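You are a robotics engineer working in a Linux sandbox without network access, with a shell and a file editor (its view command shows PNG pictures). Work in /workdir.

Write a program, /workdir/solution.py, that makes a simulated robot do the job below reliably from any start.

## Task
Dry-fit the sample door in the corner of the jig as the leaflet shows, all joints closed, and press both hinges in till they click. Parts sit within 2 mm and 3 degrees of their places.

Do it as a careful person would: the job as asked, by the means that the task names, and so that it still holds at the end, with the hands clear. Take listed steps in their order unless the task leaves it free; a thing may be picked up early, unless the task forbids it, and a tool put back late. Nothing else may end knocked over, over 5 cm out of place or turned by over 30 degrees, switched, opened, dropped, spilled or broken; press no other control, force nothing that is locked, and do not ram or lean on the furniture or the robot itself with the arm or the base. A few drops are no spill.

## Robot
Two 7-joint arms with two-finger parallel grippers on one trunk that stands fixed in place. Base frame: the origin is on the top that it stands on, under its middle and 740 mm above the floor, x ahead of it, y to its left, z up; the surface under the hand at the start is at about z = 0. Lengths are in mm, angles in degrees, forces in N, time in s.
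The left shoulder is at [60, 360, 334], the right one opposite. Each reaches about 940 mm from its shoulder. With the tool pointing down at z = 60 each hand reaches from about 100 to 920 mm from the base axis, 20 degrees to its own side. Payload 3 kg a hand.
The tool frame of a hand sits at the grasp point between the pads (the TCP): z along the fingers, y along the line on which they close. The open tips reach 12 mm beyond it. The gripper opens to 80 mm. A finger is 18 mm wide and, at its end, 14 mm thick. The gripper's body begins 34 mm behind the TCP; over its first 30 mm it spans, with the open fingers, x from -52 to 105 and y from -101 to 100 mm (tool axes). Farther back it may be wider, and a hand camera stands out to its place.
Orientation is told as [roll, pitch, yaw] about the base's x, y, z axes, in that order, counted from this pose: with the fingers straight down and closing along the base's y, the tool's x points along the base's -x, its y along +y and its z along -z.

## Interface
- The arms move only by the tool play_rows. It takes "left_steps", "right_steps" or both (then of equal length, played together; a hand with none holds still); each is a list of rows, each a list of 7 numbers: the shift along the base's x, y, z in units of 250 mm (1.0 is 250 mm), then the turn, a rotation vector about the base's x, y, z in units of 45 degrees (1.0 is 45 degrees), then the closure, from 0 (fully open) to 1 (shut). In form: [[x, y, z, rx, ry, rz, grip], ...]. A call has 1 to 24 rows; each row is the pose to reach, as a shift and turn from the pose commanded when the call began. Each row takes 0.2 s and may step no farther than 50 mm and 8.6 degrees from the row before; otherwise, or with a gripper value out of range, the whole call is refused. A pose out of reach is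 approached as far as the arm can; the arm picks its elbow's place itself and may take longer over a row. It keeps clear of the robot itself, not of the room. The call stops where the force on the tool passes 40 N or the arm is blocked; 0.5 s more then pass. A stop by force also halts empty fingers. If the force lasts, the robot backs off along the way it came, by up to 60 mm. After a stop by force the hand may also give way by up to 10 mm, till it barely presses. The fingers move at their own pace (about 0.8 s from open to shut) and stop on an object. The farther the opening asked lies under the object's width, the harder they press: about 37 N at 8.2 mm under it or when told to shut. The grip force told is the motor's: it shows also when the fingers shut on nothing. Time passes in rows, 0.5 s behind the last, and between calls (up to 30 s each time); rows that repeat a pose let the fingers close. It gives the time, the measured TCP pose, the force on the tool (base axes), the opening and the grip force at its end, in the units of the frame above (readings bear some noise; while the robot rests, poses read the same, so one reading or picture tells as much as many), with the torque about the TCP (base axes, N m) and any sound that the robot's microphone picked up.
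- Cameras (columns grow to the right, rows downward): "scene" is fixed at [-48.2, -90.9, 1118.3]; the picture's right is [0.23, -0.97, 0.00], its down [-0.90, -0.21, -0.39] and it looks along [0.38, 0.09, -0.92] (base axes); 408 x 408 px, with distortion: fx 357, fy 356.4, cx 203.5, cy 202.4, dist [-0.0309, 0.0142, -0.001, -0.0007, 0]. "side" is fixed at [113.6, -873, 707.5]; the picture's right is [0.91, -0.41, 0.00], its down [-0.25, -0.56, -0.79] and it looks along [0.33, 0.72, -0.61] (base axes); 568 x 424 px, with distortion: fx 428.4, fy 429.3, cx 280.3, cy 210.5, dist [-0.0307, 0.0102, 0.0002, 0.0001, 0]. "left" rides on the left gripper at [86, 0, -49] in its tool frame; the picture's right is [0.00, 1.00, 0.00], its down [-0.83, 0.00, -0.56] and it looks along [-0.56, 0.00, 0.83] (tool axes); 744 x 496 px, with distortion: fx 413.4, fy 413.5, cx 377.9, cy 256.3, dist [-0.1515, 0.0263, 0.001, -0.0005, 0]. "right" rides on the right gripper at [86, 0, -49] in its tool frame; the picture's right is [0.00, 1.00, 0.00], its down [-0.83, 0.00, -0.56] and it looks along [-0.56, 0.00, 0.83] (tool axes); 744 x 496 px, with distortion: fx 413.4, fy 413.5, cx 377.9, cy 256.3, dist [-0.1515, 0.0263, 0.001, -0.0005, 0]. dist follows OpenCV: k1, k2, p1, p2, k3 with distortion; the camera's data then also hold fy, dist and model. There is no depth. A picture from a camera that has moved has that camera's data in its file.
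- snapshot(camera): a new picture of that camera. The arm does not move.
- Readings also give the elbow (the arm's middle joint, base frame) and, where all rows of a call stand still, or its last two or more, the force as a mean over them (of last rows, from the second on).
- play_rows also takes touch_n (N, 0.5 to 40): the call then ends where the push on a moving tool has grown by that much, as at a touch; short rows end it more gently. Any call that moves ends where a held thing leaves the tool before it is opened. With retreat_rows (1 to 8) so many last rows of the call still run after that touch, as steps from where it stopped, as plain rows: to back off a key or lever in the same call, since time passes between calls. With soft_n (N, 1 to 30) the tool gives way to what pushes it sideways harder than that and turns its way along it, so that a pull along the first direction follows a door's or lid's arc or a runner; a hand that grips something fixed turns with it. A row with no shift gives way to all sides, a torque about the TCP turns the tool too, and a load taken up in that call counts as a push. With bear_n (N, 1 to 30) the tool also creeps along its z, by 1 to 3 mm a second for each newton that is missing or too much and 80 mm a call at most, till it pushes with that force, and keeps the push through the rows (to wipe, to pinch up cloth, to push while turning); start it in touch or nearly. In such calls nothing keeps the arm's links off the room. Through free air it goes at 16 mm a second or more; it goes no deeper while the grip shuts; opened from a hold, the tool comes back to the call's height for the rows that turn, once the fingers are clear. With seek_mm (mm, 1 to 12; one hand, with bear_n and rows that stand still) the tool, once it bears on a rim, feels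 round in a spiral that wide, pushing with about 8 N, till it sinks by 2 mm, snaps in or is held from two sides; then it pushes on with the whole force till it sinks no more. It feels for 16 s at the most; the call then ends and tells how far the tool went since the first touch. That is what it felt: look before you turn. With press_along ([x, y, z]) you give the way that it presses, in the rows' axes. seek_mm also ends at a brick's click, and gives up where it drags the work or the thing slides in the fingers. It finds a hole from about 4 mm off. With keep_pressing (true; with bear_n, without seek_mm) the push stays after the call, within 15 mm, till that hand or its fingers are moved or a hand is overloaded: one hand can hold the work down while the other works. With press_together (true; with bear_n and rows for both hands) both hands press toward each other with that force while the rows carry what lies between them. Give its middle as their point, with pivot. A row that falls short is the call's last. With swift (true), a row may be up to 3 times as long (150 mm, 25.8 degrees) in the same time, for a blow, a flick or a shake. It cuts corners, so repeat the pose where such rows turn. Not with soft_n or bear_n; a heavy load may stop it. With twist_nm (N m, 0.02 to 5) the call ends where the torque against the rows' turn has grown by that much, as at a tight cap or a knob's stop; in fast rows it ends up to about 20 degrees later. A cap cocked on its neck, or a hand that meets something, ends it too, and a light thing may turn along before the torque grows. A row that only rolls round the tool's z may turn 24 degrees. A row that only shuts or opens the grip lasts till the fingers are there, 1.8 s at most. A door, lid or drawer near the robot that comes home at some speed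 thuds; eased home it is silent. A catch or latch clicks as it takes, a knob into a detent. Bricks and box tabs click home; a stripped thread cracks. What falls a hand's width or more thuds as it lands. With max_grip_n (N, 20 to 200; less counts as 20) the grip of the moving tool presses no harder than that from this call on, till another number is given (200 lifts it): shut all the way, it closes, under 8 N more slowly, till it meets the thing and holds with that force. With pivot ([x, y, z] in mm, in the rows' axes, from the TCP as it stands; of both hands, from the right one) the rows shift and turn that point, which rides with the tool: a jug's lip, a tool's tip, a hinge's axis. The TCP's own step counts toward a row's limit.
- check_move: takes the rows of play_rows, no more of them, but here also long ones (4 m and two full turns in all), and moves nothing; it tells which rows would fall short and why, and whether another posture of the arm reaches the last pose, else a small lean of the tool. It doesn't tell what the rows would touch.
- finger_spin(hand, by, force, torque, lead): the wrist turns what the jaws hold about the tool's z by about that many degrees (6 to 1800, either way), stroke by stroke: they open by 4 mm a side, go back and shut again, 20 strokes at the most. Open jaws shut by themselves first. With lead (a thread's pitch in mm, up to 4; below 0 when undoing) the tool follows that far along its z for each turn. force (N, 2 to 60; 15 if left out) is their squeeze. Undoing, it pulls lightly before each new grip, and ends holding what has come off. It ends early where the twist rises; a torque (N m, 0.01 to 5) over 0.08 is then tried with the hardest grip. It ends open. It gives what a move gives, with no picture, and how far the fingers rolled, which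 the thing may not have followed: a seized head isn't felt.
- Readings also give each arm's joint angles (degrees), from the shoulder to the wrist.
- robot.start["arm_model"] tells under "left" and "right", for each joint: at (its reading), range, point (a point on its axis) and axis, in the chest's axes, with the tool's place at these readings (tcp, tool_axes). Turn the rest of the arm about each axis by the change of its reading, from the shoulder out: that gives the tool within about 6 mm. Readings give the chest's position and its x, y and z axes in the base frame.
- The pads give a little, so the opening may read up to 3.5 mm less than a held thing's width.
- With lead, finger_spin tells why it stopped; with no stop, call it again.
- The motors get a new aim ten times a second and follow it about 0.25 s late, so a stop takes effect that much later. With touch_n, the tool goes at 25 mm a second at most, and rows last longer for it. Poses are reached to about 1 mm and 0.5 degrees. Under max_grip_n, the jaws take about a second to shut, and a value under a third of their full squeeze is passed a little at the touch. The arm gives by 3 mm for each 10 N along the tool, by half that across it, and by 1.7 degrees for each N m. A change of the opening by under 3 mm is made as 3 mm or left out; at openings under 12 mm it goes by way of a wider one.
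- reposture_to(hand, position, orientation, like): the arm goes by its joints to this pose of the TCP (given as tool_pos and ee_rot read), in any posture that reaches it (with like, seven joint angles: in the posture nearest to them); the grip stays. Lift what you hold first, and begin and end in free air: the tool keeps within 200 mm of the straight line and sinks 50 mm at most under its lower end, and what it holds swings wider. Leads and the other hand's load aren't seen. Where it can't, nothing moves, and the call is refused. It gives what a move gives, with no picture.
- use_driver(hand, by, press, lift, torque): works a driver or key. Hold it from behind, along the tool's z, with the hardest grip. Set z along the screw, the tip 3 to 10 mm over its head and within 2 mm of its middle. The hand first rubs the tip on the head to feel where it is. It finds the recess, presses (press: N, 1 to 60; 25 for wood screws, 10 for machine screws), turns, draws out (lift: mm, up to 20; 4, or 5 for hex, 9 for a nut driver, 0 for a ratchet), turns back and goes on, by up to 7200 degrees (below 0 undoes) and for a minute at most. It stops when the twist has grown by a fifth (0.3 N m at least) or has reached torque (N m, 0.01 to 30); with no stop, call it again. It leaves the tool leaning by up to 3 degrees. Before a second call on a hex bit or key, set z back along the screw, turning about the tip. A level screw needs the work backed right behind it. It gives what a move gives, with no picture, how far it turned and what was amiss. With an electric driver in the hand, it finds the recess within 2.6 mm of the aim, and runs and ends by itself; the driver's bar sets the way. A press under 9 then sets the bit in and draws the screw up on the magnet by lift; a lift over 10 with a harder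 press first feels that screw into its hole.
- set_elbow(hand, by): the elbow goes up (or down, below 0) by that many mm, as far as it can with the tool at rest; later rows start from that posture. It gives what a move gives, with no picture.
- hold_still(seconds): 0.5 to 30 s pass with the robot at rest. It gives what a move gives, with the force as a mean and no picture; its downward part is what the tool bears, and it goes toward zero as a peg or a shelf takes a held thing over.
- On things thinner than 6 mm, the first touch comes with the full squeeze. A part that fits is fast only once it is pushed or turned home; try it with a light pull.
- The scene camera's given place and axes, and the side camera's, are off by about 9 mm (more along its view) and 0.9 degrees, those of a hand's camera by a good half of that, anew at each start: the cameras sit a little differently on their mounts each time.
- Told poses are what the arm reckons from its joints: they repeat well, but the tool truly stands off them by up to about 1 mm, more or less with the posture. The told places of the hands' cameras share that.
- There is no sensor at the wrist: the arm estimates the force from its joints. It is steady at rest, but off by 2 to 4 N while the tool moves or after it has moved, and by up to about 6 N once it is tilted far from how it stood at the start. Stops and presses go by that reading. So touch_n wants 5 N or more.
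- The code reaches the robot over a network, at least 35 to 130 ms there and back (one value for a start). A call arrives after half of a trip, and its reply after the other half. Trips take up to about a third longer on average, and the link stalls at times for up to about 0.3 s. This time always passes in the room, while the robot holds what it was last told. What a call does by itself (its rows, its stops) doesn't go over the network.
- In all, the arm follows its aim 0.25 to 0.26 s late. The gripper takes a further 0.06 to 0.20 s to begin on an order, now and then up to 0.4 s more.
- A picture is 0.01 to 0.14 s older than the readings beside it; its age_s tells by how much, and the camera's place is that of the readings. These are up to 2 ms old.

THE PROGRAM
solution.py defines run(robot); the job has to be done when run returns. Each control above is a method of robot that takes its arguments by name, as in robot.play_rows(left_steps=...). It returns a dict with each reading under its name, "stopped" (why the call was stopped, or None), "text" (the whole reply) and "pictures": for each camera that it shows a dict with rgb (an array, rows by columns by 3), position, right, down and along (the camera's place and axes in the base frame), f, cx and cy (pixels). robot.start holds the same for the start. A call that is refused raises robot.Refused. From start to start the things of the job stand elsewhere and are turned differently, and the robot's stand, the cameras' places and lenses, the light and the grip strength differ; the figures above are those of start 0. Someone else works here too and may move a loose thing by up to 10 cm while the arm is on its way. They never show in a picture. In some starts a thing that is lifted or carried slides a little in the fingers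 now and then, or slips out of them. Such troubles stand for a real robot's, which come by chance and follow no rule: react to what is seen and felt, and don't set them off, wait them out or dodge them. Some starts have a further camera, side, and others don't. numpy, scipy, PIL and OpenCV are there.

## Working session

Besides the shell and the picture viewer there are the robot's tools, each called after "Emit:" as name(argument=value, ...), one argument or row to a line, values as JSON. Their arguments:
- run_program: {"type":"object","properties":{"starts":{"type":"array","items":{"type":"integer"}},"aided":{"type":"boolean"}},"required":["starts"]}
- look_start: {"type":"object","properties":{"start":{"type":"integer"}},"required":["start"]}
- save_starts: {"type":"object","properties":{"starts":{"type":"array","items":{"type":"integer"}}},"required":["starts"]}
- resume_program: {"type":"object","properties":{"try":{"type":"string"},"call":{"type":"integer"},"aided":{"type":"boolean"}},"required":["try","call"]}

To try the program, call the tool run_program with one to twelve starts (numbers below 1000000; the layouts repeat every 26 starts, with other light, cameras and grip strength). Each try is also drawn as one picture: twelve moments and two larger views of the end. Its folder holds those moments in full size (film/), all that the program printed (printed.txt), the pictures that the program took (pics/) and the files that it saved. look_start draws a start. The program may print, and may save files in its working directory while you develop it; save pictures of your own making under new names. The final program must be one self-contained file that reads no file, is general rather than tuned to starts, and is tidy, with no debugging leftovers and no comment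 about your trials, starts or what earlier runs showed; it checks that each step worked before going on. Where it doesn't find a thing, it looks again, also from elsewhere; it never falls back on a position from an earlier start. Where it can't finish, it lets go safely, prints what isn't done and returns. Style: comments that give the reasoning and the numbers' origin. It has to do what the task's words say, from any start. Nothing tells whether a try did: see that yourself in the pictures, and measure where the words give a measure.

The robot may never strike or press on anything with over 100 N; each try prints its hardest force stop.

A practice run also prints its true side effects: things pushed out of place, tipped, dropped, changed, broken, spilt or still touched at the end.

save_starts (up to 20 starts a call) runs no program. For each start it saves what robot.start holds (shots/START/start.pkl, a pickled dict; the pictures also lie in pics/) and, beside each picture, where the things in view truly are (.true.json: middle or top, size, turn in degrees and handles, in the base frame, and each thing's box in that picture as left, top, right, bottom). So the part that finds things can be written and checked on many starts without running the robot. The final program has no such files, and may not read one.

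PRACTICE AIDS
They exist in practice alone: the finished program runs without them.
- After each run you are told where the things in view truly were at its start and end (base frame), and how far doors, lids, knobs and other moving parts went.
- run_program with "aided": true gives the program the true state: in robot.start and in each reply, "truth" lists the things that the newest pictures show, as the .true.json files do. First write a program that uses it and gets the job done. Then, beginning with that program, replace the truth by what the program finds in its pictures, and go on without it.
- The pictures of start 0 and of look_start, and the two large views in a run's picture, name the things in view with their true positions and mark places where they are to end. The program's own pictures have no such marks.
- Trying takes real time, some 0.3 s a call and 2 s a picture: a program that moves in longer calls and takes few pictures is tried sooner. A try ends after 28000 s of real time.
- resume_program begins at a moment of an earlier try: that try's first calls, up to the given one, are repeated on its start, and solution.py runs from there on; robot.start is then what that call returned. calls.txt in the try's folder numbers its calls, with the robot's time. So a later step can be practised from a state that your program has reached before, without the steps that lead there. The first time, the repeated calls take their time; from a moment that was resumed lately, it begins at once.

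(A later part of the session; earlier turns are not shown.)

```bash
cd /workdir; wc -l dev/p*.py; cat dev/p0_head.py dev/p1_motion.py
```

```text
   17 dev/p0_head.py
  437 dev/p1_motion.py
  324 dev/p2_vision.py
   85 dev/p3_things.py
  355 dev/p4_shop.py
  533 dev/p5_job.py
 1751 total
import itertools
import math

import cv2
import numpy as np
from scipy.ndimage import map_coordinates
from scipy.optimize import least_squares
from scipy.spatial.transform import Rotation


class Trouble(Exception):
    """A step did not go as planned; whoever catches it looks again or gives up."""


class OutOfReach(Trouble):
    """No arm has a posture for what was asked; nothing has moved."""


# ---------------------------------------------------------------------------------------------
# Rotations
# ---------------------------------------------------------------------------------------------

def turn(axis, degrees):
    """Rotation matrix (or a stack of them) about x, y or z (0, 1, 2)."""
    cos, sin = np.cos(np.radians(degrees)), np.sin(np.radians(degrees))
    i, j = (axis + 1) % 3, (axis + 2) % 3
    out = np.zeros(np.shape(degrees) + (3, 3))
    out[..., axis, axis] = 1
    out[..., i, i] = out[..., j, j] = cos
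    out[..., j, i], out[..., i, j] = sin, -sin
    return out


def apply(rot, vec):
    return np.einsum("...ij,...j->...i", rot, vec)


def vec(*values):
    return np.array(values, float)


def wrap(degrees, period=360.0):
    return (degrees + period / 2) % period - period / 2


UP = vec(0, 0, 1)
TOOL_DOWN = np.diag([-1.0, 1.0, -1.0])      # the tool's axes at roll = pitch = yaw = 0


def tool_axes(yaw, pitch=0.0, roll=0.0):
    """The fingers close across the heading `yaw` and the camera looks along it. A positive
    pitch leans the wrist forward along the heading."""
    return turn(2, yaw) @ turn(1, pitch) @ turn(0, roll) @ TOOL_DOWN


def tool_angles(axes):
    """Roll, pitch and yaw of a tool's axes."""
    return Rotation.from_matrix(axes @ TOOL_DOWN).as_euler("xyz", degrees=True)


class Pose:
    """A rigid placement: origin `p` and axes `R` (columns) in a parent frame."""

    def __init__(self, p, R):
        self.p, self.R = np.array(p, float), np.array(R, float)

    @staticmethod
    def flat(x, y, z, yaw):
        return Pose((x, y, z), turn(2, yaw))

    def __call__(self, points):
        return np.asarray(points, float) @ self.R.T + self.p

    def __mul__(self, other):
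        return Pose(self(other.p), self.R @ other.R)

    def inverse(self):
        return Pose(-self.R.T @ self.p, self.R.T)

    def shifted(self, by):
        return Pose(self.p + by, self.R)

    @property
    def yaw(self):
        return math.degrees(math.atan2(self.R[1, 0], self.R[0, 0]))


def above(pose, height):
    return pose.shifted(UP * height)


# ---------------------------------------------------------------------------------------------
# Arms
# ---------------------------------------------------------------------------------------------

# Link vectors with all joints at zero (arm straight up), worked out from robot.start["arm_model"]:
# shoulder to elbow, elbow to wrist, wrist to TCP. The joints turn about z, y, z, y, z, y, z.
UPPER_ARM, FOREARM, HAND = vec(82.5, 0, 316), vec(-82.5, 0, 384), vec(-88, 0, 207)
TIP = 12.0                                  # the finger tips lie this far beyond the TCP
FINGER_WIDTH, FINGER_THICK = 18.0, 14.0
FULL_GAP = 80.0
FINGER_TIPS = vec(*[(0, y, TIP) for y in range(-54, 55, 27)])      # at any opening

# Balls that cover an arm: (link, x, y, z, radius). Links 0 to 3 count from the shoulder, 4 from
# the elbow, 5 from the wrist, 7 from the TCP. The hand's come from the robot's description.
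BALLS = np.array([
    (0, 0, 0, -270, 80), (0, -70, 0, -270, 80), (0, 0, 0, -180, 60), (0, 0, 0, -110, 60),
    (1, 0, 62, 0, 72), (1, 0, -62, 0, 72), (1, 0, 0, 0, 60), (2, 0, 0, 90, 60),
    (2, 0, 0, 160, 58), (2, 0, 0, 230, 58), (3, 82, 55, 316, 58), (3, 82, -55, 316, 58),
    (4, -82, 0, 100, 58), (4, -82, 0, 170, 56), (5, 0, 70, -130, 35), (5, 0, -70, -130, 35),
    (5, 0, 70, -70, 40), (5, 0, -70, -70, 40), (5, 0, 60, 0, 52), (5, 0, -60, 0, 52),
    (7, 0, 0, -235, 48), (7, 0, 0, -185, 48), (7, 0, 0, -130, 50), (7, 0, 70, -66, 33),
    (7, 0, -70, -66, 33), (7, 0, 25, -66, 33), (7, 0, -25, -66, 33), (7, 86, 0, -52, 24),
    (7, 55, 0, -85, 18), (7, -32, 0, -60, 24), (7, -48, -48, -135, 30), (7, 0, 95, -115, 12),
    (7, 0, 46, -14, 12), (7, 0, -46, -14, 12)], float)
BALL_LINK, BALL_AT, BALL_RADIUS = BALLS[:, 0].astype(int), BALLS[:, 1:4], BALLS[:, 4]
FINGER_BALLS = 2                            # the last two: they are meant to come near things
OWN_MARGIN = 34.0                           # the robot refuses a posture with less between the balls
# The camera post stands on the base's origin, with a thicker foot.
POST = np.array([(10, 0, 60, 75)] + [(0, 0, z, 40) for z in range(150, 900, 60)], float)

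# The outer parts lie only some 30 mm from the table's edges; this is 100 mm in (jig's frame).
WELL_INSIDE = vec(-140, -240), vec(400, 700)


def with_tips(load):
    return FINGER_TIPS if load is None else np.vstack([load, FINGER_TIPS])


class Room:
    """What the arms have to keep off. The robot avoids only itself."""

    def __init__(self):
        self.solids = {}                    # name: convex body as (outward normals, offsets)

    def set_box(self, name, pose, low, high, cuts=()):
        """A box in the frame `pose`, less the half spaces `cuts` (normal, point on the plane)."""
        faces = [(-axis, low) for axis in np.eye(3)] + [(axis, high) for axis in np.eye(3)]
        faces += list(cuts)
        normals = np.array([pose.R @ n / np.linalg.norm(n) for n, _ in faces])
        self.solids[name] = normals, (normals * pose([at for _, at in faces])).sum(1)

    def distance(self, points, passing):
        """The solid named "target" is what the hand goes for: it counts only in `passing`."""
        out = np.full(points.shape[:-1], 500.0)
        for name, (normals, offsets) in self.solids.items():
            if passing or name != "target":
                out = np.minimum(out, (points @ normals.T - offsets).max(-1))
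        return out


class Arm:
    """One arm. Long moves go through planned joint postures, since many parts lie so near a
    shoulder that only a folded wrist reaches them; short ones are straight rows. Poses count in
    `frame`, which is the base's until the arm has seen the jig and the jig's from then on."""

    def __init__(self, robot, name, room):
        self.robot, self.name, self.room = robot, name, room
        self.side = 1 if name == "left" else -1
        self.shoulder = vec(60, 360 * self.side, 334)
        self.signs = vec(-self.side, 1, -self.side, 1, -self.side, 1, -self.side)
        self.low, self.high = np.array(robot.start["arm_model"][name]["range"], float).T
        self.other = None
        self.shunned = np.zeros((0, 7))     # postures that the robot has refused to go to
        self.frame = Pose.flat(0, 0, 0, 0)
        self.mount = np.zeros(6)            # the hand camera's error of seat, see View
        self.clicked = False
        self.read(robot.start)
        self.aim = self.pose
        self.parked = self.joints           # where this arm waits while the other one moves
        self.closure = float(np.clip(1 - self.gap / FULL_GAP, 0, 1))

    def read(self, reply):
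        roll, pitch, yaw = reply[self.name + "_ee_rot"]
        self.pose = self.frame.inverse() * Pose(reply[self.name + "_tool_pos"], tool_axes(yaw, pitch, roll))
        self.joints = np.array(reply[self.name + "_joint angles"], float)
        self.force = np.array(reply[self.name + "_ft_force"], float) @ self.frame.R
        self.gap = reply[self.name + "_finger_gap"]
        self.clicked |= any(sound in str(reply.get("heard")) for sound in ("snap", "click"))
        self.reply = reply

    def shift_frame(self, to):
        self.frame, self.aim = self.frame * to, to.inverse() * self.aim
        self.read(self.reply)

    # -- kinematics ---------------------------------------------------------------------------

    def frames(self, joints):
        """Axes and origins of the links 0 to 7 for a stack of postures."""
        angles = joints * self.signs
        axes = [np.broadcast_to(np.eye(3), joints.shape[:-1] + (3, 3))]
        for j in range(7):
            axes.append(axes[-1] @ turn(1 if j % 2 else 2, angles[..., j]))
        shoulder = self.shoulder + 0 * joints[..., :3]
        elbow = shoulder + axes[3] @ UPPER_ARM
        wrist = elbow + axes[4] @ FOREARM
        origins = [shoulder] * 4 + [elbow, wrist, wrist, wrist + axes[6] @ HAND]
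        return np.stack(axes, -3), np.stack(origins, -2)

    def tool_at(self, joints):
        axes, origins = self.frames(joints)
        return Pose(origins[7], axes[7])

    def balls(self, joints):
        axes, origins = self.frames(joints)
        return origins[..., BALL_LINK, :] + apply(axes[..., BALL_LINK, :, :], BALL_AT)

    def postures(self, pose):
        """All postures that give a pose, NaN where there is none. The last joint is stepped
        through its range; it fixes the wrist point, and the rest follows in closed form, with
        two choices at the wrist and two at the shoulder. A row keeps its meaning between poses."""
        pose = self.frame * pose
        q7 = np.arange(self.low[6] + 4, self.high[6] - 3, 4.0) * self.signs[6]
        axes6 = pose.R @ turn(2, -q7)
        reach = pose.p - axes6 @ HAND - self.shoulder
        upper, fore = np.linalg.norm(UPPER_ARM), np.linalg.norm(FOREARM)
        kink = math.asin(UPPER_ARM[0] / upper) - math.asin(FOREARM[0] / fore)
        found = []
        with np.errstate(invalid="ignore", divide="ignore"):
            q4 = np.degrees(kink + np.arccos(((reach ** 2).sum(1) - upper ** 2 - fore ** 2)
                                             / (2 * upper * fore)))
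            in4 = turn(1, -q4) @ UPPER_ARM + FOREARM
            in6 = apply(axes6.transpose(0, 2, 1), reach)
            spread = np.arccos(in4[:, 2] / np.hypot(in6[:, 0], in6[:, 2]))
            for wrist in (1, -1):
                q6 = wrap(np.degrees(np.arctan2(-in6[:, 0], in6[:, 2]) + wrist * spread) - 90) + 90
                in5 = apply(turn(1, q6), in6)
                q5 = np.degrees(np.arctan2(-in5[:, 1] / in4[:, 0], in5[:, 0] / in4[:, 0]))
                m = axes6 @ turn(1, -q6) @ turn(2, -q5) @ turn(1, -q4)
                for s in (1, -1):
                    first = np.c_[np.arctan2(s * m[:, 1, 2], s * m[:, 0, 2]),
                                  s * np.arccos(m[:, 2, 2]),
                                  np.arctan2(s * m[:, 2, 1], -s * m[:, 2, 0])]
                    found.append(np.c_[np.degrees(first), q4, q5, q6, q7] * self.signs)
        return np.vstack(found)

    def clearances(self, joints, passing=False):
        """Distance to spare from the robot's own parts, and from the table and the room's solids."""
        balls = self.balls(joints)
        near, far, moving = BALL_LINK <= 2, BALL_LINK >= 5, BALL_LINK >= 2
        own = np.linalg.norm(balls[:, near, None] - balls[:, None, far], axis=-1)
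        own = (own - BALL_RADIUS[near, None] - BALL_RADIUS[far]).min((1, 2))
        fixed = np.vstack([POST, np.c_[self.other.balls(self.other.parked), BALL_RADIUS]])
        rest = np.linalg.norm(balls[:, moving, None] - fixed[:, :3], axis=-1)
        rest = (rest - BALL_RADIUS[moving, None] - fixed[:, 3]).min((1, 2))
        room = self.room.distance(balls[:, moving], passing) - BALL_RADIUS[moving]
        table = (balls[:, moving, 2] - BALL_RADIUS[moving])[:, :-FINGER_BALLS]
        return np.minimum(own, rest + 10) - OWN_MARGIN, np.minimum(room.min(1), table.min(1))

    def strain(self, joints):
        """How awkward postures are: near a joint's end or near a collision; inf if impossible."""
        margin = np.minimum(joints - self.low, self.high - joints).min(1)
        out = np.full(len(joints), np.inf)
        ok = margin > 2
        if ok.any():
            own, room = self.clearances(joints[ok])
            cost = (np.maximum(0, 1 - margin[ok] / 16) ** 2 * 12
                    + np.maximum(0, 1 - own / 25) ** 2 * 12
                    + np.maximum(0, 1 - room / 25) ** 2 * 10
                    + (np.abs(joints[ok, None] - self.shunned).max(2) < 15).sum(1) * 8)
            out[ok] = np.where((own > -5) & (room > 3), cost, np.inf)
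        return out

    def choices(self, poses):
        """Postures for the first of some nearby poses from which rows reach the others too,
        as (costs, postures), best first."""
        stack = np.stack([self.postures(pose) for pose in poses])
        swing = np.abs(stack - stack[0]).max((0, 2))
        inside = ((stack > self.low + 2) & (stack < self.high - 2)).all((0, 2)) & (swing < 70)
        stack, swing = stack[:, inside], swing[inside]
        first = stack[0]
        cost = np.max([self.strain(joints) for joints in stack], 0)
        # An upright elbow and an unfolded wrist leave rows the most freedom.
        cost += (first[:, 2] / 70) ** 2 + (first[:, 4] / 110) ** 2 + (swing / 50) ** 2
        cost += np.abs(first - self.joints).max(1) / 200
        order = np.argsort(cost)[:np.isfinite(cost).sum()]
        return cost[order], first[order]

    def cost(self, poses):
        costs, _ = self.choices(poses)
        return costs[0] if len(costs) else np.inf

    # -- long moves ---------------------------------------------------------------------------

    def leg_costs(self, starts, ends, floor, load, steps=14):
        """Costs of straight joint moves. Finger tips and `load` (points in tool axes, or None) stay
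        above `floor`. A load is best kept low and well inside the table's edges, in case it slips."""
        share = np.linspace(0, 1, steps)[None, :, None]
        joints = (starts[:, None] * (1 - share) + ends[:, None] * share).reshape(-1, 7)
        own, room = self.clearances(joints, passing=True)
        axes, origins = self.frames(joints)
        points = origins[:, 7, None] + with_tips(load) @ axes[:, 7].transpose(0, 2, 1)
        height, risk = points[..., 2].min(1), np.zeros(len(joints))
        room = np.minimum(room, self.room.distance(points, passing=True).min(1))
        if load is not None:
            fixed = np.vstack([POST, np.c_[self.balls(self.joints), BALL_RADIUS][BALL_LINK == 0],
                               np.c_[self.other.balls(self.other.parked), BALL_RADIUS]])
            apart = np.linalg.norm(points[:, :, None] - fixed[:, :3], axis=-1) - fixed[:, 3]
            room = np.minimum(room, apart.min((1, 2)))
            place = self.frame.inverse()(origins[:, 7])[:, :2]
            risk = height / 60 + np.abs(place - np.clip(place, *WELL_INSIDE)).sum(1) / 20
        own, room, height, risk = (v.reshape(len(starts), steps) for v in (own, room, height, risk))
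        risk += np.maximum(0, 1 - own / 20) ** 2 * 8 + np.maximum(0, 1 - room / 30) ** 2 * 12
        # The balls are generous, so a move may begin inside one; it must not get any deeper.
        free = ((own.min(1) >= np.minimum(0, own[:, [0, -1]].min(1)) - 2)
                & (room.min(1) >= np.minimum(2, room[:, 0])) & (height.min(1) >= floor))
        return np.where(free, np.abs(ends - starts).max(1) / 100 + risk.mean(1), np.inf)

    def route(self, goal, floor, load, tries):
        """Postures to pass on the way to `goal`: none, or up to two drawn at random."""
        start = self.joints
        direct = self.leg_costs(start[None], goal[None], floor, load, 40)[0]
        rng = np.random.default_rng(tries)
        if tries == 0 and np.isfinite(direct) and load is None:
            return [goal]
        best, way = (direct if tries == 0 else np.inf), [goal]
        for scatter in (8, 20, 40):
            share = rng.uniform(0, 1, (160, 1))
            vias = start + share * (goal - start) + rng.normal(0, scatter, (160, 7))
            vias = np.clip(vias, self.low + 5, self.high - 5)
            out = self.leg_costs(np.tile(start, (160, 1)), vias, floor, load) + self.strain(vias)
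            back = self.leg_costs(vias, np.tile(goal, (160, 1)), floor, load) + self.strain(vias)
            options = [((out[i] + back[i]) * 0.7, [vias[i]]) for i in range(160)]
            if not np.isfinite(out + back).any():
                pairs = list(itertools.product(np.argsort(out)[:12], np.argsort(back)[:12]))
                middle = self.leg_costs(*(vias[list(k)] for k in zip(*pairs)), floor, load)
                options = [(out[i] + m + back[j], [vias[i], vias[j]])
                           for (i, j), m in zip(pairs, middle)]
            for cost, stops in sorted(options, key=lambda option: option[0])[:5]:
                chain = np.array([start, *stops, goal])
                if cost < best and np.isfinite(self.leg_costs(chain[:-1], chain[1:], floor, load, 40)).all():
                    best, way = cost, stops + [goal]
            if np.isfinite(best):
                return way
        return None

    def easiest_chain(self, layers):
        """One posture from each of a series of `choices`, with small steps between them, as
        (cost, postures). The ends count in full, those passed on the way by a fifth."""
        if not all(len(costs) for costs, _ in layers):
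            return np.inf, None
        total, trail = layers[0][0], []
        for (_, before), (costs, postures) in zip(layers, layers[1:]):
            through = total[:, None] + (np.abs(before[:, None] - postures).max(2) / 50) ** 3
            trail.append(through.argmin(0))
            total = through.min(0) + costs * (1 if len(trail) == len(layers) - 1 else 0.2)
        picks = [total.argmin()]
        for back in trail[::-1]:
            picks.append(back[picks[-1]])
        return total.min(), np.array([postures[k] for (_, postures), k in zip(layers, picks[::-1])])

    def glide(self, start, end, first, last, floor, load):
        """Postures that take a load from one pose to another just above `floor`, as (cost, postures);
        `first` and `last` are the choices at the two ends. The way is straight or one of two bows,
        and the hand turns either way round."""
        best, middle = (np.inf, None), (start.p + end.p) / 2
        angles, change = tool_angles(start.R), wrap(tool_angles(end.R) - tool_angles(start.R))
        spins = [change] + [change - UP * 360 * np.sign(change[2])] * int(abs(change[2]) > 90)
        for bend in (middle, vec(end.p[0], *middle[1:]) + (0, start.p[1] - middle[1], 0), middle + (100, 0, 0)):
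            for spin in spins:
                count = math.ceil(max(np.linalg.norm(end.p - start.p) / 110, np.abs(spin).max() / 38, 1))
                layers = [first]
                for share in np.arange(1, count) / count:
                    pose = Pose(start.p * (1 - share) ** 2 + bend * 2 * share * (1 - share) + end.p * share ** 2,
                                tool_axes(*(angles + spin * share)[::-1]))
                    layers.append(self.choices([above(pose, max(0, floor + 10 - pose(load)[:, 2].min()))]))
                cost, chain = self.easiest_chain(layers + [last])
                if cost < best[0]:
                    cost += self.leg_costs(chain[:-1], chain[1:], floor, load).mean()
                    best = min(best, (cost, chain), key=lambda pair: pair[0])
            if best[0] < first[0][0] + last[0][0] + 5:
                break
        return best

    def follow(self, way):
        """Go through some postures; False if the robot refuses. The path is sent in short pieces,
        so that the robot has no room to choose a way of its own."""
        for stop in way:
            start = self.joints
            pieces = max(1, math.ceil(np.abs(stop - start).max() / 50))
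            for k in range(1, pieces + 1):
                try:
                    self.reposture(start + (stop - start) * k / pieces)
                except self.robot.Refused:
                    self.shunned = np.vstack([self.shunned, start + (stop - start) * k / pieces])
                    return False
        return True

    def travel(self, poses, floor=45.0, load=None, like=None):
        """Go to the first of `poses`, in a posture that suits the others too, or else in `like`."""
        for tries in range(5):
            goals = self.choices(poses)[1] if like is None or tries > 1 else [like]
            if not len(goals):
                break
            lowest = min(floor, *(pose(with_tips(load))[:, 2].min() - 3 for pose in (self.pose, poses[0])))
            way = self.route(goals[0], lowest, load, tries)
            if way and self.follow(way):
                return
            if not way and tries:
                self.shunned = np.vstack([self.shunned, goals[0]])
        raise Trouble(f"the {self.name} arm finds no way to {poses[0].p.round()}")

    def reposture(self, joints):
        pose = self.tool_at(joints)
        reply = self.robot.reposture_to(hand=self.name, position=pose.p.tolist(),
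                                        orientation=tool_angles(pose.R).tolist(), like=joints.tolist())
        self.read(reply)
        self.aim = self.pose if reply["stopped"] else self.frame.inverse() * pose
        if reply["stopped"]:
            raise Trouble(f"the {self.name} arm was stopped: {reply['stopped']}")

    # -- short moves --------------------------------------------------------------------------

    def play(self, rows, **options):
        rows = [(np.reshape(row, (2, 3)) @ self.frame.R.T).ravel().tolist() + [self.closure] for row in rows]
        try:
            self.read(self.robot.play_rows(**{self.name + "_steps": rows}, **options))
        except self.robot.Refused as refusal:
            return f"refused: {refusal}"
        return self.reply["stopped"]

    def move(self, goal, step=20.0, settle=0, **options):
        """A straight move, `step` mm a row, then `settle` rows at rest. Returns why it was
        stopped, or None."""
        while True:
            shift = goal.p - self.aim.p
            twist = Rotation.from_matrix(goal.R @ self.aim.R.T).as_rotvec(degrees=True)
            total = max(1, math.ceil(max(np.linalg.norm(shift) / step, np.linalg.norm(twist) / 6)))
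            count = min(total, 24 - settle)
            rows = [np.r_[shift / 250, twist / 45] * k / total for k in range(1, count + 1)]
            stopped = self.play(rows + [rows[-1]] * (settle if count == total else 0), **options)
            share = count / total
            if stopped:                     # the commanded pose is then as far on as the tool got
                share = (self.pose.p - self.aim.p) @ shift / max(shift @ shift, 1e-6)
            part = Rotation.from_rotvec(twist * np.clip(share, 0, 1), degrees=True).as_matrix()
            self.aim = Pose(self.aim.p + shift * share, part @ self.aim.R)
            if not stopped and "short" in self.reply["text"]:
                stopped = "out of reach"
            if stopped and "row's line" not in stopped:
                self.aim = self.pose
            if stopped or count == total:
                return stopped

    def go(self, goal, step=20.0, **options):
        """A straight move through what should be free air."""
        stopped = self.move(goal, step, **options)
        if stopped:
            raise Trouble(f"the {self.name} hand was stopped near {self.pose.p.round()}: {stopped}")

    def set_gap(self, gap, **options):
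        self.closure = float(np.clip(1 - gap / FULL_GAP, 0, 1))
        if self.play([np.zeros(6)] * 2, **options):
            self.aim = self.pose
```

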